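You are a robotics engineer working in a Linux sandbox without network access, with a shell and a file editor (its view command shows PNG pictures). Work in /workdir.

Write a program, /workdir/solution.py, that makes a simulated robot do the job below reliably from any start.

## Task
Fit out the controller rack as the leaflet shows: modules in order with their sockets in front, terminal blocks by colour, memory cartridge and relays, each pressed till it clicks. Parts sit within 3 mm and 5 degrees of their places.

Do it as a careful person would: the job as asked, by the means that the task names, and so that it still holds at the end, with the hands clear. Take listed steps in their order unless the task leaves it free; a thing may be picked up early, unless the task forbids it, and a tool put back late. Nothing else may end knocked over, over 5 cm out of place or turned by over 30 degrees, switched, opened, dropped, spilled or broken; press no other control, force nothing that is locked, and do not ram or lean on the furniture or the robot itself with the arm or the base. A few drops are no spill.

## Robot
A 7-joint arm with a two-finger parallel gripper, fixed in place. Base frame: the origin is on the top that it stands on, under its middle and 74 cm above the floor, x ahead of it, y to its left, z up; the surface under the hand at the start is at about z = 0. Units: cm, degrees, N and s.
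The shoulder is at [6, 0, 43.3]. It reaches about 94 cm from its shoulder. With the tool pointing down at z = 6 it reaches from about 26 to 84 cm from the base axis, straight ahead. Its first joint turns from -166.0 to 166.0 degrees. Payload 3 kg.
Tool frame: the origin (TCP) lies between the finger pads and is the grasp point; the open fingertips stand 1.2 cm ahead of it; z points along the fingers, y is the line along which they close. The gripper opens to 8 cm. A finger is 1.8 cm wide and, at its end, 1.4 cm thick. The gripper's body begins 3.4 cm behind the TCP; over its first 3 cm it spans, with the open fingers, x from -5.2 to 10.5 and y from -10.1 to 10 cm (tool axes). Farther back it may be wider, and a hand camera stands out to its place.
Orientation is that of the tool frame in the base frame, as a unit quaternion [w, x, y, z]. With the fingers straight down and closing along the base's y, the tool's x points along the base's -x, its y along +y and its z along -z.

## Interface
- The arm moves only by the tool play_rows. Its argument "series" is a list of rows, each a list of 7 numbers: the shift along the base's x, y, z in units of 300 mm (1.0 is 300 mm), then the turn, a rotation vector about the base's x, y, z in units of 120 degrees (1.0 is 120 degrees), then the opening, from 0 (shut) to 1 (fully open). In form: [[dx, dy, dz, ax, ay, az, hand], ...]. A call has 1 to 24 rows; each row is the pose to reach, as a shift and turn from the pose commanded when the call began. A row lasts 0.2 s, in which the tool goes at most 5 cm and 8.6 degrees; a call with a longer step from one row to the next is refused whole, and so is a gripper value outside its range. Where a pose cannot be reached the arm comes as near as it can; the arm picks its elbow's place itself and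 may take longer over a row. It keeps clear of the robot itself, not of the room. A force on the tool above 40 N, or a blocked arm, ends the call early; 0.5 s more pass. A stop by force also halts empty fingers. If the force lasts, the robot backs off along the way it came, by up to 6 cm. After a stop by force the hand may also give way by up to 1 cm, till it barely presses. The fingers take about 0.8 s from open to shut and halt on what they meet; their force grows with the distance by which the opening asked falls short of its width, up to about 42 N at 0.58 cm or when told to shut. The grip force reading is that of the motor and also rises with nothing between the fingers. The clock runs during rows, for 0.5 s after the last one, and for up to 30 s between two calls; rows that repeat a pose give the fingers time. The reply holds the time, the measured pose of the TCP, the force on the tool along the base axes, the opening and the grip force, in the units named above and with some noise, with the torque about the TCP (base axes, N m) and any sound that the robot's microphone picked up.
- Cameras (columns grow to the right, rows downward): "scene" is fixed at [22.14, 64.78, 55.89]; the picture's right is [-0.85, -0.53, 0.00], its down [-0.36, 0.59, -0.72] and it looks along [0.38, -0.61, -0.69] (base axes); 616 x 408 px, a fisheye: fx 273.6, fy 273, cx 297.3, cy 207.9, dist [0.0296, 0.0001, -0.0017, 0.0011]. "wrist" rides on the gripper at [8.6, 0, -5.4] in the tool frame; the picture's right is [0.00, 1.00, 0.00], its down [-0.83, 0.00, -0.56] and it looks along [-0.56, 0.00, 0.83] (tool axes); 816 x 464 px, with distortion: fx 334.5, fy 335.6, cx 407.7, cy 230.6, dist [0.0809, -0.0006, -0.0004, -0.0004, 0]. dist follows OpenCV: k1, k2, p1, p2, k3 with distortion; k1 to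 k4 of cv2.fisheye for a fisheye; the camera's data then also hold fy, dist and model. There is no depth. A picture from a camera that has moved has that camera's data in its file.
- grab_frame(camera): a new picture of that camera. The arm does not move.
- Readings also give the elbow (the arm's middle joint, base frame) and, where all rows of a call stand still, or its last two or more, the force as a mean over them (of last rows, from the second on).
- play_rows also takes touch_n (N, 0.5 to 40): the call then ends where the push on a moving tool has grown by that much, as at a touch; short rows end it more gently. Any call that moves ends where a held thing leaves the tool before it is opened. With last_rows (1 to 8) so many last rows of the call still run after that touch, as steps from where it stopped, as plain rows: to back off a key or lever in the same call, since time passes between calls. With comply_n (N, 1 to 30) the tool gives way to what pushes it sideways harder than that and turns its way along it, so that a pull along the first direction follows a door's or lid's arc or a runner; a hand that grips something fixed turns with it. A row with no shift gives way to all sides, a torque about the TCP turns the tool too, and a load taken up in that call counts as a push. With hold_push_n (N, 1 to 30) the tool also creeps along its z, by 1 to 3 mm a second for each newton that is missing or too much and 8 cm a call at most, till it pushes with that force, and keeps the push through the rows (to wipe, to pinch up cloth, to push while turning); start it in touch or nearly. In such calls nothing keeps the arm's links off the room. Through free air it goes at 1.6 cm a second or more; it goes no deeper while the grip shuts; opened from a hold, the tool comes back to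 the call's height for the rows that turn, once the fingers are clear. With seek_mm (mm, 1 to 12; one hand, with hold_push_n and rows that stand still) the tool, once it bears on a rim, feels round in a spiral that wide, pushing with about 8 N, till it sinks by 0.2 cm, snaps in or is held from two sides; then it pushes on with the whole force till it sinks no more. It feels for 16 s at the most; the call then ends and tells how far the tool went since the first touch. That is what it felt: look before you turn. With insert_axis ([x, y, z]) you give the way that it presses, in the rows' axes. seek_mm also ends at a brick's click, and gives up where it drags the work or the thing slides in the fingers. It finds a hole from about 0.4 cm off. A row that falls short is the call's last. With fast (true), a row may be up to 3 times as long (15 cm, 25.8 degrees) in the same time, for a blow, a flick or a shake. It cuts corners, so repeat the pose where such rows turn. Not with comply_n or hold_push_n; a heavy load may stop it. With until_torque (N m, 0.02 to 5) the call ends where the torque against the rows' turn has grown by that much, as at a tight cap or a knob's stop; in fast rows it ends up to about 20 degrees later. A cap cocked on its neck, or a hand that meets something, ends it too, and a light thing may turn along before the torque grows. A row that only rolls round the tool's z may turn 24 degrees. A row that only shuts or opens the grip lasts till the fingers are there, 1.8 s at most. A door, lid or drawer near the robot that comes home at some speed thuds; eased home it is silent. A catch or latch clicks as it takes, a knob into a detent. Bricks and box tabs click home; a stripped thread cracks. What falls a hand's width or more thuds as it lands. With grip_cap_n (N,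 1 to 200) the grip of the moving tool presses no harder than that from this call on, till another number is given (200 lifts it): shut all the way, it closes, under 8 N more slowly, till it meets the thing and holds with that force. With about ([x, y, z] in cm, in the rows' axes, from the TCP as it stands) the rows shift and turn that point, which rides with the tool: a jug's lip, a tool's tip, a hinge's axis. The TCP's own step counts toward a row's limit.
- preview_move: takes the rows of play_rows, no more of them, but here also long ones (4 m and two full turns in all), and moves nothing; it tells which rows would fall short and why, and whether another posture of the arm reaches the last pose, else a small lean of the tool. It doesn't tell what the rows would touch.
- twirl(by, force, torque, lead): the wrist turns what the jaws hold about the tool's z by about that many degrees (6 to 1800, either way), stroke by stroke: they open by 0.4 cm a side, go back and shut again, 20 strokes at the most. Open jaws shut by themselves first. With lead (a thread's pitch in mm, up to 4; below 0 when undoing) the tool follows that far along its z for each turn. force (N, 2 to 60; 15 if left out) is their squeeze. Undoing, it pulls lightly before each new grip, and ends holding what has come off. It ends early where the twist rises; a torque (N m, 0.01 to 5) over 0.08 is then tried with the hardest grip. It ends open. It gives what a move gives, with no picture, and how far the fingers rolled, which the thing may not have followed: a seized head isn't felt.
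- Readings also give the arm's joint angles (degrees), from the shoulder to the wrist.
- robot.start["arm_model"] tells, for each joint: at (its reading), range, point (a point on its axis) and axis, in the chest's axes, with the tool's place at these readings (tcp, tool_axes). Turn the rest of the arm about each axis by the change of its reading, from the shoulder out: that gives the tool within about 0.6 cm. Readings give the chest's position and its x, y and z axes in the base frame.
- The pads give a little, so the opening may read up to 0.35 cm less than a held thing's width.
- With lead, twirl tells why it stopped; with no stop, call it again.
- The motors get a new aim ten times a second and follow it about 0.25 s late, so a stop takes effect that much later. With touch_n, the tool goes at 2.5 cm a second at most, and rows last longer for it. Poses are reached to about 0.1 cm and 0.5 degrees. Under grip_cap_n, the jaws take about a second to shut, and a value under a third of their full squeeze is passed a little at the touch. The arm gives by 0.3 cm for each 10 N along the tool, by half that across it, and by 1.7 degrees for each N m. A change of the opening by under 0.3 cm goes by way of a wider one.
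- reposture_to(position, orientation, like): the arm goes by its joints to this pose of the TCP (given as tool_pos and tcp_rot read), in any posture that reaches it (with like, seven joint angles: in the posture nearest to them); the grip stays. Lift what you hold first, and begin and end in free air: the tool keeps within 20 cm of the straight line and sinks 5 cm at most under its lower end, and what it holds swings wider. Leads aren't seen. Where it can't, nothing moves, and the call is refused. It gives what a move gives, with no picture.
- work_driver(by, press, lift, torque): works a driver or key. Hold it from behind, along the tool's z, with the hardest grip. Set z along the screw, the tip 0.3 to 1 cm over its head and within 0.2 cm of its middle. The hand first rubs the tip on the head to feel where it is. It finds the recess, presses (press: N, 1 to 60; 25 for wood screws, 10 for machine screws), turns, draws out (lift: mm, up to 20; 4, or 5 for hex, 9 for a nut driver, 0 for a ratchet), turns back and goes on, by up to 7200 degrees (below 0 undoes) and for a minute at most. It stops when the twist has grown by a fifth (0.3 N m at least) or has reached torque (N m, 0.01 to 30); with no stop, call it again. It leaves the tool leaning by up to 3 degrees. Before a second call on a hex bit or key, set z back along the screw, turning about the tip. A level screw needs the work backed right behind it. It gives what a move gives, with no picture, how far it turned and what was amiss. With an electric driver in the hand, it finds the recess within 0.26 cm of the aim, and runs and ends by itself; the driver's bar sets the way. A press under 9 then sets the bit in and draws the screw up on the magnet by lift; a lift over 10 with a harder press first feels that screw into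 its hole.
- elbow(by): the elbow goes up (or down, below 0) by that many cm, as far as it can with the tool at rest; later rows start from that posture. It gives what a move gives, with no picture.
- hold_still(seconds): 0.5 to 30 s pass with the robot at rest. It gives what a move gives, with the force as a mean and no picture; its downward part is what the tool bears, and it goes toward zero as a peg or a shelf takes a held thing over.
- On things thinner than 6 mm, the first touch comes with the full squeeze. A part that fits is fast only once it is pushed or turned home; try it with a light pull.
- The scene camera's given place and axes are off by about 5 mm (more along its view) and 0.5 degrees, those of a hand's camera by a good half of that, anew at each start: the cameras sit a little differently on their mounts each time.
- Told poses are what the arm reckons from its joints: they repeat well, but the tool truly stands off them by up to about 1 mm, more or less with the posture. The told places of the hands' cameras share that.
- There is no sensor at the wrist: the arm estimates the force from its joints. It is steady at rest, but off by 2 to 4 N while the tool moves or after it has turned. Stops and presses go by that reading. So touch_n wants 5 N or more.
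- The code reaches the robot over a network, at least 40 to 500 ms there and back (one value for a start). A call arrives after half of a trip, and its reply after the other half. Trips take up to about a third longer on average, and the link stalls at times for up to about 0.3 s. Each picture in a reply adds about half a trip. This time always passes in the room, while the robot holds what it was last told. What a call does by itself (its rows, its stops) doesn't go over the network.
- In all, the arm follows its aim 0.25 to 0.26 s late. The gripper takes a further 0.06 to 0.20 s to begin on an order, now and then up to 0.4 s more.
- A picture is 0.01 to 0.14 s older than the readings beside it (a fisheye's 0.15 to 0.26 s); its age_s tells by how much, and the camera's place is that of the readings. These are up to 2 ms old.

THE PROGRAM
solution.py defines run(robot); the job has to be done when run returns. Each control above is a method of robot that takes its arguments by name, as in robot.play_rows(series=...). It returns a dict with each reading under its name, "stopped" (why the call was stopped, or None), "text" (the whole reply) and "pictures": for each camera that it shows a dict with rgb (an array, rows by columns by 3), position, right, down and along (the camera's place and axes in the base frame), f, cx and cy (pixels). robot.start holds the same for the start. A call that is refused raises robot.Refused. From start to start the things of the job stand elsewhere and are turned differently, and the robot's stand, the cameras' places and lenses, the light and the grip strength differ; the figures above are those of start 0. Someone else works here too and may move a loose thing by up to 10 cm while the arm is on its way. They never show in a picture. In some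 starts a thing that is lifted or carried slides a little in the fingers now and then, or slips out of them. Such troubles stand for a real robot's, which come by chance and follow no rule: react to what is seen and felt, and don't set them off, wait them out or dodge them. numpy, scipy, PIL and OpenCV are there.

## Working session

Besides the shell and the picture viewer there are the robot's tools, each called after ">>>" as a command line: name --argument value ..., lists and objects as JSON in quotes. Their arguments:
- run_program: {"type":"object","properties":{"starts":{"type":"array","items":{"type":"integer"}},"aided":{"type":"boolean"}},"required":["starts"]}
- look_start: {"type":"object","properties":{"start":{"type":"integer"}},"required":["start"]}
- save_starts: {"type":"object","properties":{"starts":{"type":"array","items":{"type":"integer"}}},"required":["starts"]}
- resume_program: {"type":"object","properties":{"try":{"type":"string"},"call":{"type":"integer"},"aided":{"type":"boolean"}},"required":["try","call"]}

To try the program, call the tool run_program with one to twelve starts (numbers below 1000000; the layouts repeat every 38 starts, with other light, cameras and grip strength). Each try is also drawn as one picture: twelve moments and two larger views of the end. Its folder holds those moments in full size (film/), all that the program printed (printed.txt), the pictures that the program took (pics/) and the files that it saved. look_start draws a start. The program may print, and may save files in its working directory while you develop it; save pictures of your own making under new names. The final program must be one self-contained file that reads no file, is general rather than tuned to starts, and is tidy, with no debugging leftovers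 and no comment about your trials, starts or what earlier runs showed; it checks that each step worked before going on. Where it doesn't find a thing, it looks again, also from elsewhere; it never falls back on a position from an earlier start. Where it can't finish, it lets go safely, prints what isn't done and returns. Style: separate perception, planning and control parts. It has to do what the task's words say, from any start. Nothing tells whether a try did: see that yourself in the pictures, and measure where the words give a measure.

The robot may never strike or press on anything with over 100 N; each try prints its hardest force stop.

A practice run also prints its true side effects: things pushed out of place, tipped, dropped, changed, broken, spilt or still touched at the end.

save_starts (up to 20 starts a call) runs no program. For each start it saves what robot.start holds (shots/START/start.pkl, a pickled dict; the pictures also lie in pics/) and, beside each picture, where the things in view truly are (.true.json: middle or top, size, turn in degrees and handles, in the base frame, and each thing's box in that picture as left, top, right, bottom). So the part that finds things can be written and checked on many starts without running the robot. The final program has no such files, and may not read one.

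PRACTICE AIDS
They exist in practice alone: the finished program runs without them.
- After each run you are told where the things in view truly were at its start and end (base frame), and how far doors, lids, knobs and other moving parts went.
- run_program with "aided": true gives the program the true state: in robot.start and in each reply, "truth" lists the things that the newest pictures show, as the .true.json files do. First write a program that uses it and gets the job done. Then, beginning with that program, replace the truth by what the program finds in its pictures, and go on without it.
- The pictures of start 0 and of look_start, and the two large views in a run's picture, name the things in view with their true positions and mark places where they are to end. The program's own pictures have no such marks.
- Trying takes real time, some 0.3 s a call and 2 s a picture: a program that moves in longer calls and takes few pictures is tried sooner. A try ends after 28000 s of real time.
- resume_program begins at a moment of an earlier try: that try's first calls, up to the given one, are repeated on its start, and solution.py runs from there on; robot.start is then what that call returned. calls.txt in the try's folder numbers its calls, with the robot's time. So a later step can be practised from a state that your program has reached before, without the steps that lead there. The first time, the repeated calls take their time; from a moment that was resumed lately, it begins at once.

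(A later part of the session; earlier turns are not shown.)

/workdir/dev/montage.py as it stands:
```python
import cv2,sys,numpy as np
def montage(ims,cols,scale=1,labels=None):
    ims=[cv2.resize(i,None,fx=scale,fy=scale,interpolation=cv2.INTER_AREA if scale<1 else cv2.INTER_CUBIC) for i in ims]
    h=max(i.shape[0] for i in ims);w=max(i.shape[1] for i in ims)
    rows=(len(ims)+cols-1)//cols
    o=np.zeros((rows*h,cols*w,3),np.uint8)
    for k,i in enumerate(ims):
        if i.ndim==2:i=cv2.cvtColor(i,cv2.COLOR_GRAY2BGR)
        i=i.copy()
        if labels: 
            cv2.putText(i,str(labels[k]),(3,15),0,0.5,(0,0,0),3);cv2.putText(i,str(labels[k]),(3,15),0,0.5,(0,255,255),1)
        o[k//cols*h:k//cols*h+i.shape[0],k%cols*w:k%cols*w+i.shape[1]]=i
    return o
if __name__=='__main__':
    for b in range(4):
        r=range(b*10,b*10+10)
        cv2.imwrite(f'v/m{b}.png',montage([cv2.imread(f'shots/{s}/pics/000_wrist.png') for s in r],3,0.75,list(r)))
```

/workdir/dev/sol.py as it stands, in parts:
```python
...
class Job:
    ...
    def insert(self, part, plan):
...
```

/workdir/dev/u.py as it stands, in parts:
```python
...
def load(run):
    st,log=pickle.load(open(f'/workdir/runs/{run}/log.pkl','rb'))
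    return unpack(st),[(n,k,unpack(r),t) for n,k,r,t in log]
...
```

```bash
cd /workdir && cat src/d_control.py src/e_job.py dev/rec.py dev/build.sh
```

```text
# ======================================================================================
# Control
# ======================================================================================

ROW_SHIFT_UNIT, ROW_TURN_UNIT, MOST_ROWS = 30.0, 120.0, 24
ARM_STIFFNESS = 24.0  # N per cm, downward
TOUCH = 7.0  # N


class Arm:
    """Moves the robot and keeps its latest readings."""

    def __init__(self, robot):
        self.robot = robot
        self.asked_opening = FULL_OPENING
        self.clicks = 0
        self.read(robot.start)

    def read(self, reply):
        self.pose = make_pose(Rotation.from_quat(np.roll(reply["tcp_rot"], -1)).as_matrix(), reply["tool_pos"])
        self.joints = np.array(reply["joint angles"], float)
        self.opening = reply["opening"]
        self.force = np.array(reply.get("mean force", reply["contact_force"]), float)
        self.stopped = reply["stopped"]
        self.clicks += any("snap" in line for line in reply["text"].splitlines() if line.startswith("heard"))

    def play(self, poses, **options):
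        """Moves through the poses, each taken as a change from the measured pose."""
        rows = [[*(pose[:3, 3] - self.pose[:3, 3]) / ROW_SHIFT_UNIT,
                 *turn_vector(pose[:3, :3] @ self.pose[:3, :3].T) / ROW_TURN_UNIT,
                 self.asked_opening / FULL_OPENING] for pose in poses]
        self.read(self.robot.play_rows(series=np.array(rows).tolist(), **options))

    def is_at(self, pose, tolerance):
        distance, angle = pose_gap(self.pose, pose)
        return distance < tolerance and angle < 1 + 4 * tolerance

    def glide(self, goal, step=2.5, **options):
        """Goes straight to a pose, by at most `step` a row; tells whether it got there."""
        shift, spin = goal[:3, 3] - self.pose[:3, 3], turn_vector(goal[:3, :3] @ self.pose[:3, :3].T)
        count = int(max(length(shift) / step, length(spin) / 7)) + 1
        shares = np.arange(1, min(count, MOST_ROWS) + 1)[:, None] / count
        poses = make_pose(turn(shares * spin) @ self.pose[:3, :3], self.pose[:3, 3] + shares * shift)
        self.play(poses, **options)
        arrived = self.is_at(poses[-1], 0.3)
        return self.glide(goal, step, **options) if arrived and count > MOST_ROWS else arrived

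    def swing(self, goal, joints):
        """Goes by the joints to a pose in the given posture; tells whether it got there."""
        orientation = np.roll(Rotation.from_matrix(goal[:3, :3]).as_quat(), 1)
        self.read(self.robot.reposture_to(position=goal[:3, 3].tolist(), orientation=orientation.tolist(),
                                          like=joints.tolist()))
        return self.is_at(goal, 0.6)

    def set_opening(self, opening):
        if opening != self.asked_opening:
            self.asked_opening = opening
            self.play([self.pose])

    def holds(self, width):
        return abs(self.opening - width) < 0.45

    def align(self, goal):
        """Goes to a pose nearby and takes out what error is left."""
        for _ in range(3):
            distance, angle = pose_gap(self.pose, goal)
            if distance < 0.03 and angle < 0.3:
                break
            if not self.glide(goal, step=1.5):
                return False
        return True

    def press_home(self, goal, force):
        """Lowers the held part to its seat and pushes, harder step by step, till it clicks; tells whether it did."""
        clicks, idle = self.clicks, self.force[2]
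        self.glide(goal, step=0.2, touch_n=force + 4)
        note("   down", self.pose[:3, 3] - goal[:3, 3], self.force - idle * Z, self.clicks - clicks)
        for push in (force, force + 5, force + 10):
            if self.clicks > clicks or self.pose[2, 3] - goal[2, 3] > PLUG_LENGTH - 0.15 + 0.01 * (force - 6):
                break
            depth = max(push - (self.force[2] - idle), 3) / ARM_STIFFNESS
            self.play([shifted(self.pose, -share * depth * Z) for share in (1 / 3, 2 / 3, 1)])
            note("   push", self.pose[:3, 3] - goal[:3, 3], self.force - idle * Z, self.clicks - clicks)
        clicked = self.clicks > clicks
        if clicked and self.force[2] - idle > 4:
            self.play([shifted(self.pose, (self.force[2] - idle - 2) / ARM_STIFFNESS * Z)])
            note("   ease", self.pose[:3, 3] - goal[:3, 3], self.force - idle * Z)
        return clicked

    def photograph(self):
        """A wrist picture at rest, with the tool's pose and the opening."""
        self.read(self.robot.hold_still(seconds=0.5))
        return self.robot.grab_frame(camera="wrist")["pictures"]["wrist"], self.pose, self.opening
# ======================================================================================
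# The job
# ======================================================================================

# Views of the rack from all sides: the place looked at (rack frame), the distance, the camera's side and its slant.
SURVEY = (((0, 7, 0), 46, Y, 3), ((9, 1, 0), 30, Y + X / 2, 12), ((0, 0, 0), 24, X, 22), ((-8, 2, 0), 29, -Y, 18),
          ((0, 0, 0), 20, -Y - X / 2, 28))


class Job:
    """Takes the parts one by one to their seats, checking each step by sight, touch and sound."""

    def __init__(self, robot):
        self.robot, self.arm = robot, Arm(robot)
        self.steps = make_steps()
        self.camera = Camera(robot.start["pictures"]["wrist"], self.arm.pose, self.arm.opening)
        self.scene = Scene(self.camera, [part for step in self.steps for part in step])
        self.kinematics = Kinematics(robot.start)
        self.planner = Planner(self.kinematics, self.scene)
        self.grasp = None  # of the held part
        self.failed = []  # tool poses that did not work out for the part at hand

    def travel(self, goal, posture):
        arm, held = self.arm, self.scene.held
        load = Thing(held.shape, invert(self.grasp.hold)) if held else None
        vias = self.planner.route(arm.joints, posture, arm.opening, load)
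        if vias is None:
            note("no route")
            return False
        for pose, joints in [(self.kinematics.forward(via[None])[0][0], via) for via in vias] + [(goal, posture)]:
            try:
                if not arm.swing(pose, joints):
                    note("swing short", pose[:3, 3], arm.pose[:3, 3], joints, arm.joints)
                    return False
            except self.robot.Refused:
                note("refused", arm.pose[:3, 3], pose[:3, 3], joints.round())
                count = 2 + int(abs(joints - arm.joints).max() / 20)
                for step in [*self.kinematics.forward(np.linspace(arm.joints, joints, count))[0][1:-1], pose]:
                    if not arm.glide(step):
                        return False
        return True

    def look(self):
        view = View(self.camera, *self.arm.photograph())
        note("look", len(LOG), self.arm.pose[:3, 3])
        return view

    def look_at(self, target, distance, side, slant):
        if self.arm.asked_opening < FULL_OPENING and self.arm.pose[2, 3] > 12:
            self.arm.set_opening(FULL_OPENING)
        for tool, posture in self.planner.viewpoints(target, distance, side, slant, self.arm.joints):
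            if self.travel(tool, posture):
                if self.arm.asked_opening < FULL_OPENING:
                    self.arm.set_opening(FULL_OPENING)
                return self.look()
        return None

    def survey(self):
        """Finds the rack, the leaflet and the parts, and calibrates the camera; tells whether it could."""
        scene, views, sightings = self.scene, [], []

        def add(view):
            pose = find_rack(view, scene.known(scene.rack)) if view else None
            views.extend([view] if view else [])
            if pose is not None:
                sightings.append((view, pose))
                scene.rack.pose = levelled(pose)

        add(View(self.camera, self.robot.start["pictures"]["wrist"], self.arm.pose, self.arm.opening))
        for azimuth in (35, 70, 0, -35, 105, -70):
            if not sightings:
                outward = turn(Z * azimuth) @ X
                add(self.look_at(52 * outward, 52, -outward, 12))
        if not sightings:
            return False
        for count, (place, distance, side, slant) in enumerate(2 * SURVEY):
            if count < len(SURVEY) or len(sightings) < 4:
                rack = scene.rack.pose @ BOTH_ENDS[count // len(SURVEY)]
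                add(self.look_at(apply(rack, place), distance, rack[:3, :3] @ side, slant))
                if scene.leaflet.pose is None:
                    scene.leaflet.pose = find_leaflet(views, scene.rack, scene.known())
        scene.rack.pose = calibrate(self.camera, sightings)
        scene.leaflet.pose = find_leaflet(views, scene.rack, scene.known(scene.leaflet))
        note("rack", len(sightings), scene.rack.pose[:3, 3], "leaflet", None if scene.leaflet.pose is None else scene.leaflet.pose[:3, 3])
        for view in views:
            scene.observe(view)
        return True

    def find(self, parts, thorough):
        """Looks round till the parts are all located, first where they were last seen; tells whether they are."""
        rack = self.scene.rack.pose
        looks = [(part.last_place, distance, side) for part in parts if part.last_place is not None
                 for distance, side in ((30, -Y), (38, Y))]
        looks += [(apply(rack, (x, y, 0)), 36, side) for x, y, side in ((-20, 4, -Y), (20, 4, -Y), (22, -6, -X))]
        if thorough:
            looks += [(apply(rack, (x, y, 0)), 30, side)
                      for y, side in ((-14, -Y), (12, Y)) for x in (-34, -12, 12, 34)]
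        for target, distance, side in looks:
            if any(part.pose is None for part in parts):
                view = self.look_at(target, distance, rack[:3, :3] @ side, 18)
                if view:
                    self.scene.observe(view)
        return all(part.pose is not None for part in parts)

    def hover_over(self, part, may_seat):
        """Brings the open hand over the part and sees it from there; returns the transfer to carry out, or None."""
        arm, scene, view = self.arm, self.scene, None
        for _ in range(8):
            strays = [other for other in scene.missing() if other.last_place is not None]
            if strays or part.pose is None:
                self.find(strays, thorough=False)
                if not self.find([part], thorough=True):
                    return None
                for other in scene.missing():
                    other.last_place = None
                view = None
            plan = self.planner.fetch(part, may_seat, arm.joints, self.failed)
            if plan is None:
                return None
            note("plan", part.name, "%.1f" % plan.cost, plan.seats, plan.grasp.hold[:3, 3], plan.grasp.hold[:3, 1], plan.grasp.hold[:3, 2], plan.grasp.opening, plan.pick.posture.round())
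            distance, angle = pose_gap(arm.pose, plan.pick.hover)
            near = view is not None and distance < 2.5 and angle < 18
            if near or plan.grasp.opening < arm.asked_opening:
                arm.set_opening(plan.grasp.opening)
            if near and arm.align(plan.pick.hover):
                return plan
            view = None
            if self.travel(plan.pick.hover, plan.pick.posture):
                arm.set_opening(plan.grasp.opening)
                view = self.look()
                scene.observe(view)
                if part.seen_in is not view:
                    note("not confirmed", part.name)
                    part.lose()
            else:
                self.failed.append(plan.pick.contact)
        return None

    def pick_up(self, part, plan):
        """Goes down from the hover, grips the part and lifts it; tells whether it is held."""
        arm = self.arm
        if arm.glide(plan.pick.contact, step=0.45, touch_n=TOUCH):
            note("   at", arm.pose[:3, 3] - plan.pick.contact[:3, 3])
            arm.set_opening(0)
            note("   grip", arm.opening, plan.grasp.width, arm.pose[:3, 3] - plan.pick.contact[:3, 3], arm.force)
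            if arm.holds(plan.grasp.width):
                hold = plan.grasp.hold @ invert(plan.pick.contact) @ arm.pose
                self.scene.held, self.grasp = part, plan.grasp._replace(hold=squared(part.shape, hold))
                part.lose()
            else:
                arm.set_opening(plan.grasp.opening)
        if not self.scene.held:
            self.failed.append(plan.pick.contact)
        arm.glide(plan.pick.hover, step=1.2)
        return self.still_held()

    def still_held(self):
        """Checks the grip; a part that has slipped out is to be looked for under the hand."""
        part = self.scene.held
        if part and not self.arm.holds(self.grasp.width):
            note("SLIPPED", part.name, self.arm.pose[:3, 3], self.arm.opening)
            part.pose, self.scene.held = self.arm.pose, None
            part.lose()
        return self.scene.held is not None

    def look_in_hand(self):
        """Measures how the part sits in the fingers; returns the view, or None if the part is gone."""
        view = self.look()
        if not self.still_held():
            return None
        quality, grip = self.scene.locate_held(view, invert(self.grasp.hold))
        change = grip @ self.grasp.hold
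        note("  in hand %.2f" % quality, change[:3, 3], turn_vector(change[:3, :3]))
        self.grasp = self.grasp._replace(hold=invert(grip))
        self.scene.observe(view)
        return view

    def deliver(self, part, may_seat):
        """Brings the held part to its seat, or sets it down on the table if it can't be seated as it is held."""
        for attempt in range(6):
            part.pose = self.arm.pose @ invert(self.grasp.hold)
            plan = self.planner.transfer(part, self.grasp.select(np.newaxis), may_seat and attempt < 3, self.arm.joints, self.failed)
            if plan is None:
                break
            note("deliver", part.name, "%.1f" % plan.cost, plan.seats, plan.place.hover[:3, 3], plan.place.posture.round())
            if self.travel(plan.place.hover, plan.place.posture):
                (self.insert if plan.seats else self.set_down)(part, plan)
            else:
                self.failed.append(plan.place.contact)
            if not self.still_held():
                return
        raise Stuck(f"found no way to put down the {part.name}")

    def insert(self, part, plan):
        arm, scene = self.arm, self.scene
        in_rack = invert(scene.rack.pose) @ plan.target
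        top = plan.place.hover[2, 3] - plan.place.contact[2, 3]
        for height in (top, 1.6) if top > 4 else (top,):
            view = self.look_in_hand()
            if view is None:
                return
            goal = scene.locate_rack(view) @ in_rack @ self.grasp.hold
            if not (arm.align(shifted(goal, height * Z)) and arm.glide(shifted(goal, 1.6 * Z), step=0.5, touch_n=TOUCH)):
                break
        else:
            arm.align(shifted(goal, 1.1 * Z))
            if arm.press_home(goal, part.click_force):
                part.seated = True
                self.release(part, plan.target)
        arm.glide(shifted(arm.pose, (plan.place.hover[2, 3] + 1 - arm.pose[2, 3]) * Z), step=1.5)

    def set_down(self, part, plan):
        arm = self.arm
        if self.look_in_hand() is None:
            return
        goal = plan.target @ self.grasp.hold
        arm.glide(shifted(goal, PLACE_HOVERS[0] * Z))
        arm.glide(goal, step=0.25, touch_n=TOUCH)
        note("   set", arm.pose[:3, 3] - goal[:3, 3], arm.force)
        if self.still_held() and arm.is_at(goal, 0.5):
            self.release(part, part.shape.resting(nearest_rest(plan.target[:3, :3]), apply(plan.target, part.shape.middle), 0))
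        arm.glide(shifted(arm.pose, PICK_HOVER * Z), step=1.5)

    def release(self, part, pose):
        self.arm.set_opening(self.grasp.opening)
        part.pose, part.sighting, self.scene.held = pose, np.inf, None

    def move(self, part, may_seat):
        """One transfer of the part; tells whether there was a way to try."""
        plan = self.hover_over(part, may_seat)
        if plan and self.pick_up(part, plan):
            self.deliver(part, plan.seats)
        return plan is not None

    def fit(self, part):
        self.failed = []
        for _ in range(8):
            if part.seated or not self.move(part, may_seat=True):
                break

    def carry_out(self):
        scene = self.scene
        if not self.survey():
            raise Stuck("did not find the rack")
        self.find(scene.parts, thorough=False)
        for part in scene.parts:
            if part.reversible and part.pose is not None and self.planner.will_be_hemmed_in(part, self.arm.joints):
                note("hemmed in", part.name)
                self.move(part, may_seat=False)
        for step in self.steps:
            for part in 2 * step:
                self.fit(part)
            if not all(part.seated for part in step):
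                break
        self.look_at(scene.rack.middle, 34, -scene.rack.pose[:3, 1], 25)


class Stuck(Exception):
    """The job can't go on."""


def run(robot):
    job = Job(robot)
    try:
        job.carry_out()
    except Stuck as reason:
        print(f"Stopped: {reason}.")
    left = [part.name for part in job.scene.parts if not part.seated]
    print(f"Not fitted: {', '.join(left)}." if left else "All parts are fitted.")


# ---- development only: records every call
_plain_run = run


def run(robot):
    import pickle, time, traceback, zlib
    log = []
    out = open("debug.txt", "w")
    def note(*a):
        __import__("builtins").print(*a, file=out, flush=True)
    def both(*a):
        note("#", *a); __import__("builtins").print(*a)
    globals()["note"], globals()["print"] = note, both
    np.set_printoptions(precision=2, suppress=True, linewidth=200)
    def pack(r):
        r = dict(r)
        if r.get("pictures"):
            p = dict(r["pictures"]["wrist"]); p["rgb"] = cv2.imencode(".png", np.asarray(p["rgb"], np.uint8))[1]
            r["pictures"] = {"wrist": p}
        return r
    class Rec:
        start, Refused = robot.start, robot.Refused
        def __getattr__(self, name):
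            def call(**kw):
                t = time.time()
                try:
                    r = getattr(robot, name)(**kw)
                except robot.Refused as e:
                    log.append((name, kw, str(e), time.time() - t)); note("   [%d refused %s: %s]" % (len(log), name, e)); raise
                log.append((name, kw, pack(r), time.time() - t))
                odd = [l for l in r["text"].splitlines() if not l.startswith(("time_s", "tool_pos", "tcp_rot", "contact_force", "mean force", "wrist_torque", "opening", "grasp_force", "joint", "elbow", "chest", "taken"))]
                if odd and name != "preview_move": note("   [%d %s: %s]" % (len(log), name, " | ".join(odd)))
                return r
            return call
    globals()["LOG"] = log
    t0, c0 = time.time(), time.process_time()
    try:
        _plain_run(Rec())
    except Exception:
        print(traceback.format_exc())
    finally:
        note("real %.0f cpu %.0f calls %d" % (time.time() - t0, time.process_time() - c0, len(log)))
        pickle.dump((pack(robot.start), log), open("log.pkl", "wb"))
cd /workdir; python3 - <<'P'
import glob
s='\n\n'.join(open(f).read() for f in sorted(glob.glob('src/*.py')))
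open('dev/sol.py','w').write(s+'\n\nLOG=[]\ndef note(*a): pass\n')
open('solution.py','w').write(s+open('dev/rec.py').read())
P
```

```bash
cd /workdir && ls runs && ls runs/* | head -60 && cat dev/u.py dev/t7.py dev/t8.py dev/layouts.py
```

```text
002_start1
004_start0
005_start0
006_start0
007_start0
008_start10
008_start12
008_start15
008_start17
008_start18
008_start23
008_start26
008_start30
008_start32
008_start34
008_start6
008_start8
009_start0
009_start7
runs/002_start1:
pics

runs/004_start0:
a1.pkl
a2.pkl
a3.pkl
a4.pkl
a5.pkl
b1.pkl
b2.pkl
b3.pkl
c1.pkl
c2.pkl
c3.pkl
c4.pkl
calls.txt
film
film.png
pics
printed.txt
solution.py

runs/005_start0:
calls.txt
f0.pkl
f2.pkl
f4.pkl
f6.pkl
f8.pkl
film
film.png
g0.pkl
g1.pkl
g2.pkl
g3.pkl
h122.pkl
h32.pkl
k0.pkl
k1.pkl
m0.pkl
m1.pkl
p0.pkl
pics
printed.txt
r0.pkl
r1.pkl
r2.pkl
r3.pkl
r4.pkl
r5.pkl
r6.pkl
r7.pkl
solution.py
up.pkl

runs/006_start0:
calls.txt
f0.pkl
f2.pkl
import pickle,cv2,numpy as np,sys,json,glob,os
sys.path.insert(0,'/workdir/dev');sys.path.insert(0,'/workdir')
from montage import montage
np.set_printoptions(precision=3,suppress=True,linewidth=160)
def L(run,n): return pickle.load(open(f'/workdir/runs/{run}/{n}.pkl','rb'))['pictures']['wrist']
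def bgr(p): return np.ascontiguousarray(p['rgb'][...,::-1])
def proj(p,X):
    X=np.asarray(X,float);d=X-p['position'];z=d@p['along'];x=d@p['right']/z;y=d@p['down']/z
    k1,k2,p1,p2,k3=p['dist'];r=x*x+y*y;f=1+k1*r+k2*r*r+k3*r**3
    return np.stack([p['cx']+p['f']*(x*f+2*p1*x*y+p2*(r+2*x*x)),p['cy']+p['fy']*(y*f+p1*(r+2*y*y)+2*p2*x*y)],-1)
def rect(p,c,ex,ey,w,h,res):
    u=(np.arange(int(w*res))+.5)/res-w/2;v=(np.arange(int(h*res))+.5)/res-h/2
    X=np.array(c,float)+u[None,:,None]*np.array(ex)-v[:,None,None]*np.array(ey)
    m=proj(p,X).astype(np.float32)
    return cv2.remap(bgr(p),m[...,0],m[...,1],cv2.INTER_CUBIC)
def top(p,c,yaw,w,h,res):
    a=np.radians(yaw);return rect(p,c,[np.cos(a),np.sin(a),0],[-np.sin(a),np.cos(a),0],w,h,res)
def unpack(r):
    if isinstance(r,dict) and r.get('pictures'):
        r=dict(r);p=dict(r['pictures']['wrist']);p['rgb']=cv2.imdecode(p['rgb'],1);r['pictures']={'wrist':p}
    return r
def load(run):
    st,log=pickle.load(open(f'/workdir/runs/{run}/log.pkl','rb'))
    return unpack(st),[(n,k,unpack(r),t) for n,k,r,t in log]
def shots(run):
    """(picture, tool, opening, call number) of each picture"""
    from basic import quat_R
    st,log=load(run);out=[];s=st
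    def pose(s):
        T=np.eye(4);T[:3,:3]=quat_R(s['tcp_rot']);T[:3,3]=s['tool_pos'];return T
    out.append((st['pictures']['wrist'],pose(st),st['opening'],0))
    for i,(n,k,r,t) in enumerate(log):
        if isinstance(r,str): continue
        if 'tool_pos' in r: s=r
        if r.get('pictures'): out.append((r['pictures']['wrist'],pose(s),s['opening'],i+1))
    return out
# offline planning on the true layouts
from u import *
import sol
from sol import *
from layouts import truth
import time
racks,leaf=pickle.load(open('dev/fixed.pkl','rb'))
def setup(s):
    class R: start=pickle.load(open(f'shots/{s}/start.pkl','rb'))
    j=Job(R); sc=j.scene; sc.rack.pose=racks[s]
    T=truth(s)
    for p in sc.parts:
        for t in T:
            if p.name.startswith(t['name']): p.pose=make_pose(turn(Z*t['yaw']),(*t['centre'][:2],0)); T.remove(t); break
    if s in leaf: sc.leaflet.pose=leaf[s]
    else:
        for t in T:
            if t['name']=='leaflet': sc.leaflet.pose=make_pose(turn(Z*t['yaw']),(*t['centre'][:2],0))@make_pose(LEAFLET_LEAN,(0,-9.65,.15))
        if sc.leaflet.pose is None: sc.leaflet.pose=sc.rack.pose@make_pose(LEAFLET_LEAN,(0,20,.15))
    sc.bare[:]=True
    return j
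if __name__=='__main__':
  for s in map(int,sys.argv[1:]):
    j=setup(s); sc=j.scene; q=j.kinematics.inverse(make_pose(TOOL_DOWN,sc.rack.pose[:3,3]+20*Z)[None])[0][0]; o=[];t0=time.time()
    for p in sc.parts:
        if p.pose is None: o.append('?'); p.pose=p.seats(sc.rack.pose)[0]; p.seated=True; continue
        txt=p.name[:3]
        for k in range(3):
            t=j.planner.fetch(p,True,q,[])
            if t is None: txt+=':NONE'; break
            r1=j.planner.route(q,t.pick.posture,t.grasp.opening)
            p.pose=None
            r2=j.planner.route(t.pick.posture,t.place.posture,t.grasp.width,Thing(p.shape,invert(t.grasp.hold)))
            p.pose=t.target;q=t.place.posture
            if t.cost>4.5 or r1 is None or r2 is None: txt+=':%s%.0f%s/t%.0f%s'%('' if t.seats else 'S',t.cost,'xyz'[abs(t.grasp.hold[:3,1]).argmax()],angle_between(t.pick.contact[:3,2],-Z),'' if r1 is not None and r2 is not None else ' NOROUTE%d%d'%(r1 is None,r2 is None))
            if t.seats: break
        p.pose=p.seats(sc.rack.pose)[0]; p.seated=True
        if ':' in txt: o.append(txt)
    print(s,'%.0fs'%(time.time()-t0),' '.join(o),flush=True)
from t7 import *
for s,(x,y,a) in {0:(53.5,45.6,-81.4),3:(42.5,6.1,177),8:(43.5,53.8,-76.6),13:(53.8,53.7,-82.4),14:(53.7,52,-79.4)}.items():
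    leaf[s]=make_pose(turn(Z*a),(x,y,0))@make_pose(LEAFLET_LEAN,(0,-9.65,.15))
pickle.dump((racks,leaf),open('dev/fixed.pkl','wb'))
for s,k in ((0,1),(16,9),(24,9),(14,1)):
    j=setup(s);sc=j.scene;p=sc.parts[k]
    l=invert(sc.rack.pose)@p.pose; print(s,p.name,l[:3,3],turn_vector(l[:3,:3]))
    for o in sc.parts[:k]: o.pose=o.seats(sc.rack.pose)[0];o.seated=True
    g=grasps_of(p.shape,p.pose);c,st=j.planner.rate_picks(p,p.pose,g,j.arm.joints);c=c+g.cost+tilt_cost(p.pose[None],g.hold)[:,0]
    print(len(c),np.isfinite(c).sum())
    for i in c.argsort()[:3]: print('  ',c[i],g.hold[i][:3,3],g.hold[i][:3,1],g.hold[i][:3,2],st[i].posture.round())
    ob=Obstacles(sc.obstacles(p));tools=p.pose@g.hold;cl=ob.hand_clearance(tools,g.opening,2);q,strain=j.kinematics.inverse(tools);ok=np.isfinite(strain)
    ac=ob.arm_clearance(*j.kinematics.forward(q)[:2])
    for i in np.where(ok,-cl,99).argsort()[:4]: print('  cl',cl[i],ac[i],g.hold[i][:3,3],g.hold[i][:3,1],g.hold[i][:3,2],q[i].round())
import json,pickle,cv2,numpy as np,sys
sys.path.insert(0,'dev')
from montage import montage
def truth(s):
    T={}
    for c in ('wrist','scene'):
        for t in json.load(open(f'shots/{s}/pics/000_{c}.true.json'))['things']:
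            T[(t['name'],tuple(t['centre']))]=t
    return list(T.values())
COL={'power':(0,0,220),'processor':(130,130,130),'input':(220,60,0),'output':(0,160,0),'safety':(0,200,220),'red':(0,0,220),'blue':(220,60,0),'green':(0,160,0),'yellow':(0,200,220),'memory':(0,0,0),'relay':(0,120,255),'leaflet':(200,0,200)}
if __name__=='__main__':
  ims=[]
  for s in range(40):
    d=pickle.load(open(f'shots/{s}/start.pkl','rb'))
    k=3.4
    im=np.full((450,450,3),255,np.uint8)
    T=truth(s)
    c=np.mean([t['centre'][:2] for t in T],0)*0.8
    P=lambda p:(int(225-(p[1]-c[1])*k),int(225-(p[0]-c[0])*k))
    cv2.circle(im,P((6,0)),int(8*k),(0,0,0),1)
    cv2.circle(im,P((6,0)),int(78*k),(200,200,200),1)
    cv2.circle(im,P((6,0)),int(20*k),(200,200,200),1)
    cv2.drawMarker(im,P(d['tool_pos']),(0,0,0),0,10)
    for t in T:
        a=np.radians(t['yaw']);R=np.array([[np.cos(a),-np.sin(a)],[np.sin(a),np.cos(a)]])
        q=[P(np.array(t['centre'][:2])+R@(np.array(t['size'][:2])/2*x)) for x in ((1,1),(1,-1),(-1,-1),(-1,1))]
        cv2.polylines(im,[np.array(q)],True,COL[t['name'].split()[0]],1)
        cv2.line(im,q[1],q[2],COL[t['name'].split()[0]],3)
    cv2.rectangle(im,(0,0),(449,449),(0,0,0))
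    ims.append(im)
  cv2.imwrite('v/l0.png',montage(ims[:20],5,0.85,list(range(20))))
  cv2.imwrite('v/l1.png',montage(ims[20:],5,0.85,list(range(20,40))))
```

```bash
cd /workdir && head -190 runs/009_start7/debug.txt | cut -c1-220
```

```text
look 3 [55.08 15.25 37.28]
look 6 [46.83 12.11 21.63]
look 9 [52.04 17.82 15.95]
look 12 [58.64 23.3  20.67]
look 15 [51.82 18.86 12.16]
rack 6 [52.32 18.4   0.01] leaflet [72.67 11.76  0.53]
record processor module 1.23 184 [80.36 28.36  3.1 ] [   0.   -0. -120.]
record input module 1.63 97 [48.02 -6.44  3.1 ] [   0.   -0. -114.]
record output module 1.69 66 [71.54 27.21  3.1 ] [   0.   -0. -118.]
record safety module 1.66 67 [69.79 19.98  3.1 ] [ 0. -0. 37.]
record red terminal block 1.61 56 [58.34 32.88  1.26] [-0. -0. 42.]
record blue terminal block 1.52 57 [60.25 39.76  1.26] [-0. -0. 36.]
record green terminal block 1.50 61 [46.91  4.32  1.26] [-0. -0. 74.]
record yellow terminal block 1.49 60 [42.8  -0.29  1.26] [-0. -0. 54.]
record memory cartridge 1.26 837 [ 72.84 -25.23   1.36] [ -0.   0. 133.]
record relay K1 1.48 61 [51.09  8.01  2.06] [-0. -0. 41.]
record relay K2 1.67 121 [54.65  4.03  2.06] [ 0. -0. 71.]
record yellow terminal block 1.54 49 [42.41 -0.38  1.23] [159.  85.  -0.]
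record power supply module 1.68 51 [39.86 -9.98  3.1 ] [  -0.    0. -153.]
plan power supply module 0.7 True [-0.04 -0.01  5.2 ] [ 0. -1.  0.] [ 0.14  0.   -0.99] 6.8100000000000005 [ -4.  21. -10. 156.  -9.  10. -31.]
look 19 [40.56 -9.62 10.77]
plan power supply module 0.5 True [-0.04 -0.01  5.2 ] [ 0. -1.  0.] [ 0.14  0.   -0.99] 6.8100000000000005 [ -4.  21. -10. 156.  -9.  10. -32.]
   at [-0.03  0.02 -0.02]
   grip 5.79 5.8100000000000005 [-0.02  0.01 -0.01] [-1.86  1.01  3.01]
deliver power supply module 0.4 True [59.68 25.79  8.8 ] [ 26.  44.  -0. 107.  -4.  36. -16.]
look 29 [59.64 25.79  8.79]
  in hand 1.73 [-0.04  0.    0.04] [0.05 0.02 0.02]
  rack 0.96 [-0.01  0.02 -0.02]
   down [-0.03 -0.    0.44] [-0.1  0.4  8.8] 0
   push [-0.01 -0.    0.26] [-1.7 -0.4 14. ] 0
   [39 play_rows: heard: snap]
   push [-0.01  0.01 -0.03] [-2.3  0.7 12.4] 1
   ease [-0.02  0.01 -0.03] [1.1 2.8 3.8]
plan processor module 4.5 True [ 0.04 -0.01  6.1 ] [ 0. -1. -0.] [-0.14  0.   -0.99] 6.8100000000000005 [ 19.  67.   0.  60.   6.  47. -44.]
look 45 [79.84 27.69 11.62]
plan processor module 4.7 True [ 0.04 -0.01  6.1 ] [ 0. -1. -0.] [-0.14  0.   -0.99] 6.8100000000000005 [ 19.  67.   0.  60.   6.  47. -44.]
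   at [ 0.04 -0.03  0.02]
   grip 5.79 5.8100000000000005 [ 0.04 -0.02  0.02] [ 1.11 -0.44  0.24]
deliver processor module 1.3 True [57.24 23.34 14.93] [ 23.  29.   2. 128.   7.  15. -28.]
look 55 [57.21 23.34 14.89]
  in hand 1.81 [-0.01  0.    0.04] [-0.04  0.12  0.08]
  rack 0.95 [-0.02  0.01 -0.02]
look 61 [57.31 23.31  9.09]
  in hand 1.72 [ 0.  0. -0.] [ 0.02 -0.02  0.04]
  rack 0.96 [-0.    0.02 -0.01]
   down [-0.    0.01  0.44] [-1.6 -2.9  8.7] 0
   push [-0.    0.01  0.26] [-3.4 -2.9 13.7] 0
   [71 play_rows: heard: snap]
   push [ 0.03  0.01 -0.03] [-2.4 -2.7 15.2] 1
   ease [ 0.02  0.   -0.03] [ 2.7 -1.1  3.5]
plan input module 0.3 True [ 0.   -0.01  5.2 ] [ 0. -1.  0.] [ 0.  0. -1.] 6.8100000000000005 [ -9.  25.  -0. 148.  -0.   7. -76.]
look 77 [47.97 -6.55 10.81]
record yellow terminal block 1.42 21 [42.65 -0.01  1.24] [160.  83.   0.]
plan input module 0.3 True [ 0.   -0.01  5.2 ] [ 0. -1.  0.] [ 0.  0. -1.] 6.8100000000000005 [ -9.  25.  -0. 148.  -0.   7. -76.]
   at [ 0.04  0.   -0.02]
   grip 5.79 5.8100000000000005 [ 0.04  0.   -0.02] [-1.41 -0.35  0.76]
deliver input module 0.3 True [54.87 20.97 13.99] [ 23.  28.   0. 130.   0.  22. -22.]
look 84 [54.88 20.96 13.98]
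  in hand 1.81 [-0.06 -0.    0.03] [ 0.07 -0.05  0.05]
  rack 0.95 [ 0.01 -0.01 -0.02]
look 90 [54.91 20.97  8.18]
  in hand 1.81 [ 0.  0. -0.] [-0.    0.02 -0.03]
  rack 0.96 [-0.02  0.01 -0.01]
   down [0.02 0.02 0.38] [-1.2 -1.1 10.1] 0
   push [0.04 0.02 0.28] [-2.7 -1.9 14.5] 0
   [100 play_rows: heard: snap]
   push [ 0.06  0.02 -0.05] [-3.4 -2.4 15.4] 1
   ease [ 0.05  0.01 -0.05] [ 0.9 -0.3  2.4]
plan output module 0.3 True [ 0.   -0.01  5.2 ] [ 0. -1.  0.] [ 0.  0. -1.] 6.8100000000000005 [ 22.  55.  -0.  84.  -0.  41. -39.]
look 106 [71.55 27.11 10.81]
plan output module 0.3 True [ 0.   -0.01  5.2 ] [ 0. -1.  0.] [ 0.  0. -1.] 6.8100000000000005 [ 22.  55.  -0.  84.  -0.  41. -40.]
   at [-0.03  0.09  0.  ]
   grip 5.79 5.8100000000000005 [-0.02  0.05 -0.03] [ 2.66  0.84 -2.16]
deliver output module 0.3 True [52.48 18.57 13.98] [ 22.  25.  -0. 136.  -0.  19. -23.]
look 116 [52.49 18.59 13.99]
  in hand 1.86 [-0.06  0.    0.06] [ 0.04  0.11 -0.03]
  rack 0.95 [-0.03  0.02  0.  ]
look 122 [52.45 18.53  8.28]
  in hand 1.80 [ 0.  0. -0.] [-0.02  0.   -0.04]
  rack 0.89 [-0.    0.02 -0.01]
   down [-0.01  0.03  0.41] [-0.9 -0.1  7.9] 0
   push [0.01 0.04 0.24] [-3.2 -1.2 14.3] 0
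   [132 play_rows: heard: snap]
   push [ 0.    0.04 -0.04] [-3.1 -1.3 13.4] 1
   ease [ 0.    0.03 -0.04] [1.5 0.8 2. ]
plan safety module 1.3 True [ 0.04 -0.01  5.8 ] [ 0. -1. -0.] [-0.14  0.   -0.99] 6.8100000000000005 [  18.   52.   -0.   87.   -3.   49. -196.]
look 138 [70.4  20.37 11.33]
plan safety module 1.2 True [ 0.04 -0.01  5.8 ] [ 0. -1. -0.] [-0.14  0.   -0.99] 6.8100000000000005 [  18.   52.   -0.   87.   -3.   49. -197.]
   at [ 0.   -0.    0.05]
   grip 5.76 5.8100000000000005 [0.   0.01 0.07] [-2.23 -0.5   0.08]
deliver safety module 0.7 True [50.02 16.11 14.68] [ 11.  21.   8. 146.   6.   5. -32.]
look 148 [49.99 16.1  14.67]
  in hand 1.84 [-0.01  0.    0.01] [0.18 0.1  0.  ]
  rack 0.95 [-0.03  0.    0.  ]
look 154 [50.08 16.12  8.89]
  in hand 1.82 [-0.  0.  0.] [0.01 0.01 0.07]
  rack 0.86 [-0.03  0.03 -0.04]
   down [-0.   -0.01  0.37] [-2.   0.2 12.3] 0
   push [0.02 0.   0.31] [-3.1 -0.3 15.2] 0
   [164 play_rows: heard: snap]
   push [ 0.02  0.03 -0.  ] [-2.7  0.3 15.4] 1
   ease [ 0.01  0.03 -0.  ] [1.3 1.3 1.5]
plan red terminal block 2.3 True [0.08 0.   2.39] [ 0. -1. -0.] [-0.28  0.   -0.96] 2.5 [  33.   54.   -0.   88.   -3.   54. -188.]
look 172 [59.49 33.99  7.81]
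plan red terminal block 1.8 True [0.08 0.   2.39] [ 0. -1. -0.] [-0.28  0.   -0.96] 2.5 [  33.   54.   -0.   88.   -3.   54. -188.]
   at [ 0.03 -0.07 -0.01]
   grip 1.43 1.5 [ 0.04 -0.06 -0.02] [ 0.97  1.73 -1.5 ]
deliver red terminal block 1.4 True [58.58 26.94 11.58] [  28.   43.   -0.  103.   -6.   50. -193.]
look 182 [58.59 26.96 11.55]
  in hand 1.32 [-0.03  0.01  0.07] [-0.03  1.92  0.07]
  rack 0.87 [-0.01 -0.   -0.04]
   down [0. 0. 0.] [-0.9 -0.2  0.4] 0
   [191 play_rows: heard: snap]
   push [ 0.04  0.05 -0.09] [0.2 0.3 3.1] 1
plan blue terminal block 1.2 True [0.  0.  2.4] [ 0. -1.  0.] [ 0.  0. -1.] 2.5 [  36.   53.   -0.   93.   -0.   34. -182.]
look 197 [60.32 39.72  8.02]
plan blue terminal block 1.2 True [0.  0.  2.4] [ 0. -1.  0.] [ 0.  0. -1.] 2.5 [  36.   53.   -0.   93.   -0.   34. -182.]
   at [-0.1  -0.02 -0.05]
   grip 1.43 1.5 [-0.11 -0.01 -0.05] [ 1.84 -1.43  1.68]
deliver blue terminal block 1.2 True [53.8  22.15 11.56] [ 25.  32.   0. 130.   0.  19. -20.]
look 207 [53.85 22.16 11.58]
  in hand 1.26 [ 0.11 -0.01 -0.01] [ 0.05 -1.24 -0.08]
  rack 0.93 [-0.04 -0.01 -0.05]
   [215 play_rows: stopped in row 6: the force on the tool changed by as much as was asked; the commanded pose now lies on the row's line, as far along as the tool got]
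   down [-0.01  0.01  0.39] [ 0.4 -1.7 -1.3] 0
   push [-0.02 -0.02  0.16] [-0.4 -1.5  0.1] 0
   [217 play_rows: heard: snap]
   push [-0.01 -0.03 -0.03] [-1.8 -2.4  7.3] 1
   ease [-0.01 -0.04 -0.03] [-0.6 -2.1  3. ]
plan green terminal block 1.0 True [0.  0.  2.4] [0. 1. 0.] [ 0.  0. -1.] 2.5 [  6.  29.  -0. 149.   0.   2. -64.]
look 224 [46.83  4.26  7.98]
record yellow terminal block 1.75 13 [42.73 -0.36  1.26] [ 0.  0. 55.]
plan green terminal block 1.0 True [0.  0.  2.4] [0. 1. 0.] [ 0.  0. -1.] 2.5 [  6.  29.  -0. 149.   0.   2. -63.]
   at [-0.02 -0.01  0.04]
   grip 1.43 1.5 [-0.02 -0.02  0.03] [-0.83 -1.32  0.19]
deliver green terminal block 1.0 True [51.31 19.65 13.24] [ 23.  26.  -0. 137.  -0.  18. -22.]
look 234 [51.29 19.54 13.25]
  in hand 1.57 [ 0.    0.   -0.03] [-0.04 -0.92  0.09]
  rack 0.94 [-0.02  0.01 -0.04]
   down [-0.02  0.02  0.09] [ 0.4 -2.4 -0.3] 0
   [243 play_rows: heard: snap]
   push [ 0.01  0.01 -0.03] [-0.1 -1.9  2.4] 1
plan yellow terminal block 1.0 True [0.  0.  2.4] [0. 1. 0.] [ 0.  0. -1.] 2.5 [ -1.  28.  -0. 156.  -0.  -3. -56.]
look 248 [42.71 -0.37  8.02]
plan yellow terminal block 1.0 True [0.  0.  2.4] [0. 1. 0.] [ 0.  0. -1.] 2.5 [ -1.  28.  -0. 156.  -0.  -3. -56.]
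   at [ 0.01  0.01 -0.03]
   grip 1.43 1.5 [ 0.01  0.01 -0.03] [-0.57  0.34 -0.82]
deliver yellow terminal block 1.0 True [48.94 17.28 13.18] [ 22.  23.   0. 143.   0.  14. -23.]
look 254 [48.98 17.3  13.22]
  in hand 1.59 [ 0.09 -0.   -0.04] [ 0.   -2.23  0.04]
  rack 0.93 [-0.03  0.02 -0.01]
   down [0.   0.03 0.09] [ 0.9  0.6 -0.3] 0
   [262 play_rows: heard: snap]
   push [0.06 0.04 0.01] [1.  0.7 3.9] 1
plan memory cartridge 2.0 True [-0.04  0.    2.6 ] [0. 1. 0.] [ 0.14  0.   -0.99] 2.2 [ -22.   64.    0.   68.    4.   55. -157.]
look 270 [ 73.46 -25.81   8.12]
not confirmed memory cartridge
look 275 [ 71.33 -24.22  21.4 ]
look 278 [ 76.15 -27.97  28.99]
look 282 [66.49 32.07 27.13]
record memory cartridge 1.42 41 [60.89 12.49  1.36] [ 0.  0. 99.]
plan memory cartridge 2.6 True [-0.08  0.    2.59] [ 0. -1.  0.] [ 0.28  0.   -0.96] 2.2 [  7.  41.   3. 118.  34.  25.  59.]
look 286 [61.12 10.87  7.98]
plan memory cartridge 2.2 True [-0.08  0.    2.59] [ 0. -1.  0.] [ 0.28  0.   -0.96] 2.2 [  7.  41.   3. 118.  34.  25.  59.]
   at [ 0.02 -0.08  0.01]
   grip 1.12 1.2 [ 0.02 -0.08 -0.02] [0.05 0.14 1.21]
deliver memory cartridge 1.3 True [56.25 24.6  13.28] [ 28.  37.  -0. 111.  -6.  48. -13.]
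look 296 [56.25 24.59 13.26]
  in hand 1.55 [ 0.   -0.    0.01] [-0.06 -0.55  0.04]
  rack 0.88 [-0.05  0.02 -0.06]
   [304 play_rows: stopped in row 6: the force on the tool changed by as much as was asked; the commanded pose now lies on the row's line, as far along as the tool got]
   down [-0.    0.04  0.63] [-2.1 -0.6  1.6] 0
deliver memory cartridge 1.1 True [56.25 24.61 13.28] [ 28.  37.  -0. 111.  -6.  49. -13.]
look 308 [56.31 24.64 13.31]
  in hand 1.55 [ 0. -0. -0.] [-0.03  0.01  0.02]
  rack 0.89 [-0.07  0.03 -0.07]
   [315 play_rows: stopped in row 7: the force on the tool changed by as much as was asked; the commanded pose now lies on the row's line, as far along as the tool got]
   down [-0.    0.02  0.61] [ 0.  -1.   5.6] 0
deliver memory cartridge 1.1 True [56.25 24.61 13.28] [ 28.  37.  -0. 111.  -7.  49. -13.]
look 319 [56.3  24.68 13.29]
  in hand 1.56 [ 0. -0. -0.] [0.01 0.09 0.  ]
  rack 0.85 [-0.07  0.02 -0.07]
   [327 play_rows: stopped in row 6: the force on the tool changed by as much as was asked; the commanded pose now lies on the row's line, as far along as the tool got]
   down [-0.    0.02  0.63] [-0.6 -1.4  3. ] 0
deliver memory cartridge 8.7 False [43.94 35.49  4.77] [ 43.  45.  -0. 115.  -1.  38.  -1.]
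look 332 [43.92 35.49  4.78]
  in hand 1.50 [-0.05 -0.    0.02] [ 0.1  -1.49 -0.03]
   set [0.01 0.04 0.1 ] [-0.2 -2.3 -0.3]
plan memory cartridge 0.6 True [0.  0.  2.3] [ 0. -1.  0.] [ 0.  0. -1.] 2.2 [ 43.  37.  -0. 129.   0.  14.  -2.]
look 339 [43.78 35.36  7.91]
```

```bash
cd /workdir && cat runs/009_start7/printed.txt | cut -c1-300 | head; python3 - <<'P'
import sys; sys.path.insert(0,'dev')
from u import *
st,log=load('009_start7')
for i,(n,k,r,t) in enumerate(log[:75]):
    if isinstance(r,str): print(i+1,n,r); continue
    print(i+1,n,len(k.get('series',[])),{a:b for a,b in k.items() if a not in('series','position','orientation','like')},'%.1f'%t,r.get('time_s'),r.get('tool_pos'),r.get('opening'),list((r.get('pictures') or {}).keys()))
P
```

```text
Not fitted: relay K1, relay K2.
1 reposture_to 0 {} 2.1 4.7 [55.07, 15.22, 37.25] 8.01 []
2 hold_still 0 {'seconds': 0.5} 0.5 5.9 [55.08, 15.25, 37.28] 8.01 []
3 grab_frame 0 {'camera': 'wrist'} 1.7 None None None ['wrist']
4 reposture_to 0 {} 1.0 8.4 [46.81, 12.12, 21.6] 8.01 []
5 hold_still 0 {'seconds': 0.5} 0.6 9.6 [46.83, 12.11, 21.63] 8.01 []
6 grab_frame 0 {'camera': 'wrist'} 1.2 None None None ['wrist']
7 reposture_to 0 {} 0.9 11.9 [52.06, 17.82, 15.92] 8.01 []
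8 hold_still 0 {'seconds': 0.5} 1.3 13.0 [52.04, 17.82, 15.95] 8.01 []
9 grab_frame 0 {'camera': 'wrist'} 0.9 None None None ['wrist']
10 reposture_to 0 {} 1.3 16.2 [58.64, 23.31, 20.67] 8.01 []
11 hold_still 0 {'seconds': 0.5} 0.5 17.4 [58.64, 23.3, 20.67] 8.01 []
12 grab_frame 0 {'camera': 'wrist'} 1.7 None None None ['wrist']
13 reposture_to 0 {} 1.0 19.7 [51.8, 18.86, 12.14] 8.01 []
14 hold_still 0 {'seconds': 0.5} 0.5 20.9 [51.82, 18.86, 12.16] 8.01 []
15 grab_frame 0 {'camera': 'wrist'} 1.2 None None None ['wrist']
16 play_rows 1 {} 3.6 31.4 [51.82, 18.86, 12.16] 6.8 []
17 reposture_to 0 {} 2.4 35.3 [40.56, -9.62, 10.78] 6.8 []
18 hold_still 0 {'seconds': 0.5} 0.5 36.4 [40.56, -9.62, 10.77] 6.8 []
19 grab_frame 0 {'camera': 'wrist'} 1.1 None None None ['wrist']
20 play_rows 1 {} 0.7 37.9 [40.58, -9.64, 10.66] 6.8 []
21 play_rows 1 {} 0.5 38.7 [40.57, -9.67, 10.81] 6.8 []
22 play_rows 1 {} 0.4 39.6 [40.57, -9.7, 10.7] 6.8 []
23 play_rows 13 {'touch_n': 7.0} 1.8 42.9 [39.83, -10.01, 5.18] 6.8 []
24 play_rows 1 {} 2.0 44.6 [39.84, -10.02, 5.19] 5.79 []
25 play_rows 5 {} 1.7 46.3 [40.49, -9.64, 10.8] 5.79 []
26 reposture_to 0 {} 1.2 47.5 [40.46, -9.62, 14.78] 5.79 []
27 reposture_to 0 {} 2.4 49.8 [59.72, 25.82, 8.74] 5.79 []
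28 hold_still 0 {'seconds': 0.5} 1.9 50.9 [59.64, 25.79, 8.79] 5.79 []
29 grab_frame 0 {'camera': 'wrist'} 1.0 None None None ['wrist']
30 play_rows 1 {} 0.9 52.1 [59.73, 25.76, 8.82] 5.79 []
31 play_rows 1 {} 0.8 53.0 [59.7, 25.77, 8.88] 5.79 []
32 play_rows 1 {} 0.7 53.9 [59.63, 25.71, 8.79] 5.79 []
33 play_rows 2 {'touch_n': 7.0} 1.1 55.0 [59.7, 25.8, 8.22] 5.79 []
34 play_rows 1 {} 1.6 55.8 [59.65, 25.71, 7.66] 5.79 []
35 play_rows 1 {} 0.7 56.7 [59.73, 25.79, 7.74] 5.79 []
36 play_rows 1 {} 0.7 57.5 [59.72, 25.78, 7.73] 5.79 []
37 play_rows 6 {'touch_n': 21} 1.8 59.4 [59.65, 25.75, 7.06] 5.79 []
38 play_rows 3 {} 1.1 60.6 [59.67, 25.75, 6.88] 5.79 []
39 play_rows 3 {} 2.0 61.9 [59.67, 25.76, 6.59] 5.79 []
40 play_rows 1 {} 0.9 62.8 [59.66, 25.76, 6.59] 5.79 []
41 play_rows 1 {} 1.0 64.2 [59.65, 25.76, 6.58] 6.8 []
42 play_rows 3 {} 0.6 65.5 [59.57, 25.69, 9.61] 6.8 []
43 reposture_to 0 {} 1.6 68.0 [79.84, 27.68, 11.67] 6.8 []
44 hold_still 0 {'seconds': 0.5} 1.4 69.2 [79.84, 27.69, 11.62] 6.8 []
45 grab_frame 0 {'camera': 'wrist'} 1.0 None None None ['wrist']
46 play_rows 1 {} 0.7 70.7 [79.87, 27.58, 11.63] 6.8 []
47 play_rows 1 {} 0.6 71.6 [79.78, 27.66, 11.64] 6.8 []
48 play_rows 1 {} 0.5 72.5 [79.94, 27.62, 11.66] 6.8 []
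49 play_rows 13 {'touch_n': 7.0} 1.4 75.7 [80.3, 28.27, 6.12] 6.8 []
50 play_rows 1 {} 2.2 77.5 [80.3, 28.28, 6.12] 5.79 []
51 play_rows 5 {} 2.3 79.1 [79.83, 27.56, 11.59] 5.79 []
52 reposture_to 0 {} 3.2 81.0 [71.82, 27.47, 19.64] 5.79 []
53 reposture_to 0 {} 3.4 82.8 [57.2, 23.36, 14.92] 5.79 []
54 hold_still 0 {'seconds': 0.5} 1.0 84.0 [57.21, 23.34, 14.89] 5.79 []
55 grab_frame 0 {'camera': 'wrist'} 1.3 None None None ['wrist']
56 play_rows 1 {} 1.3 85.2 [57.21, 23.35, 14.97] 5.79 []
57 play_rows 1 {} 1.2 86.1 [57.28, 23.26, 14.94] 5.79 []
58 play_rows 1 {} 2.1 87.0 [57.18, 23.37, 15.02] 5.79 []
59 play_rows 12 {'touch_n': 7.0} 4.8 90.0 [57.32, 23.31, 9.08] 5.79 []
60 hold_still 0 {'seconds': 0.5} 1.2 91.2 [57.31, 23.31, 9.09] 5.79 []
61 grab_frame 0 {'camera': 'wrist'} 1.8 None None None ['wrist']
62 play_rows 1 {} 1.2 92.4 [57.31, 23.29, 9.15] 5.79 []
63 play_rows 1 {} 1.6 93.3 [57.15, 23.33, 9.12] 5.79 []
64 play_rows 1 {} 1.1 94.2 [57.32, 23.29, 9.23] 5.79 []
65 play_rows 1 {'touch_n': 7.0} 1.5 95.0 [57.19, 23.32, 9.13] 5.79 []
66 play_rows 1 {} 1.1 95.9 [57.22, 23.33, 8.62] 5.79 []
67 play_rows 1 {} 1.1 96.8 [57.22, 23.27, 8.63] 5.79 []
68 play_rows 1 {} 1.9 97.6 [57.3, 23.37, 8.7] 5.79 []
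69 play_rows 6 {'touch_n': 21} 2.4 99.5 [57.24, 23.32, 7.99] 5.79 []
70 play_rows 3 {} 1.8 100.7 [57.24, 23.32, 7.81] 5.79 []
71 play_rows 3 {} 2.2 102.0 [57.27, 23.32, 7.52] 5.79 []
72 play_rows 1 {} 2.0 102.8 [57.26, 23.31, 7.52] 5.79 []
73 play_rows 1 {} 1.8 105.2 [57.26, 23.32, 7.52] 6.8 []
74 play_rows 6 {} 0.9 107.1 [57.17, 23.23, 15.76] 6.8 []
75 reposture_to 0 {} 1.3 109.2 [47.95, -6.57, 10.81] 6.8 []
```

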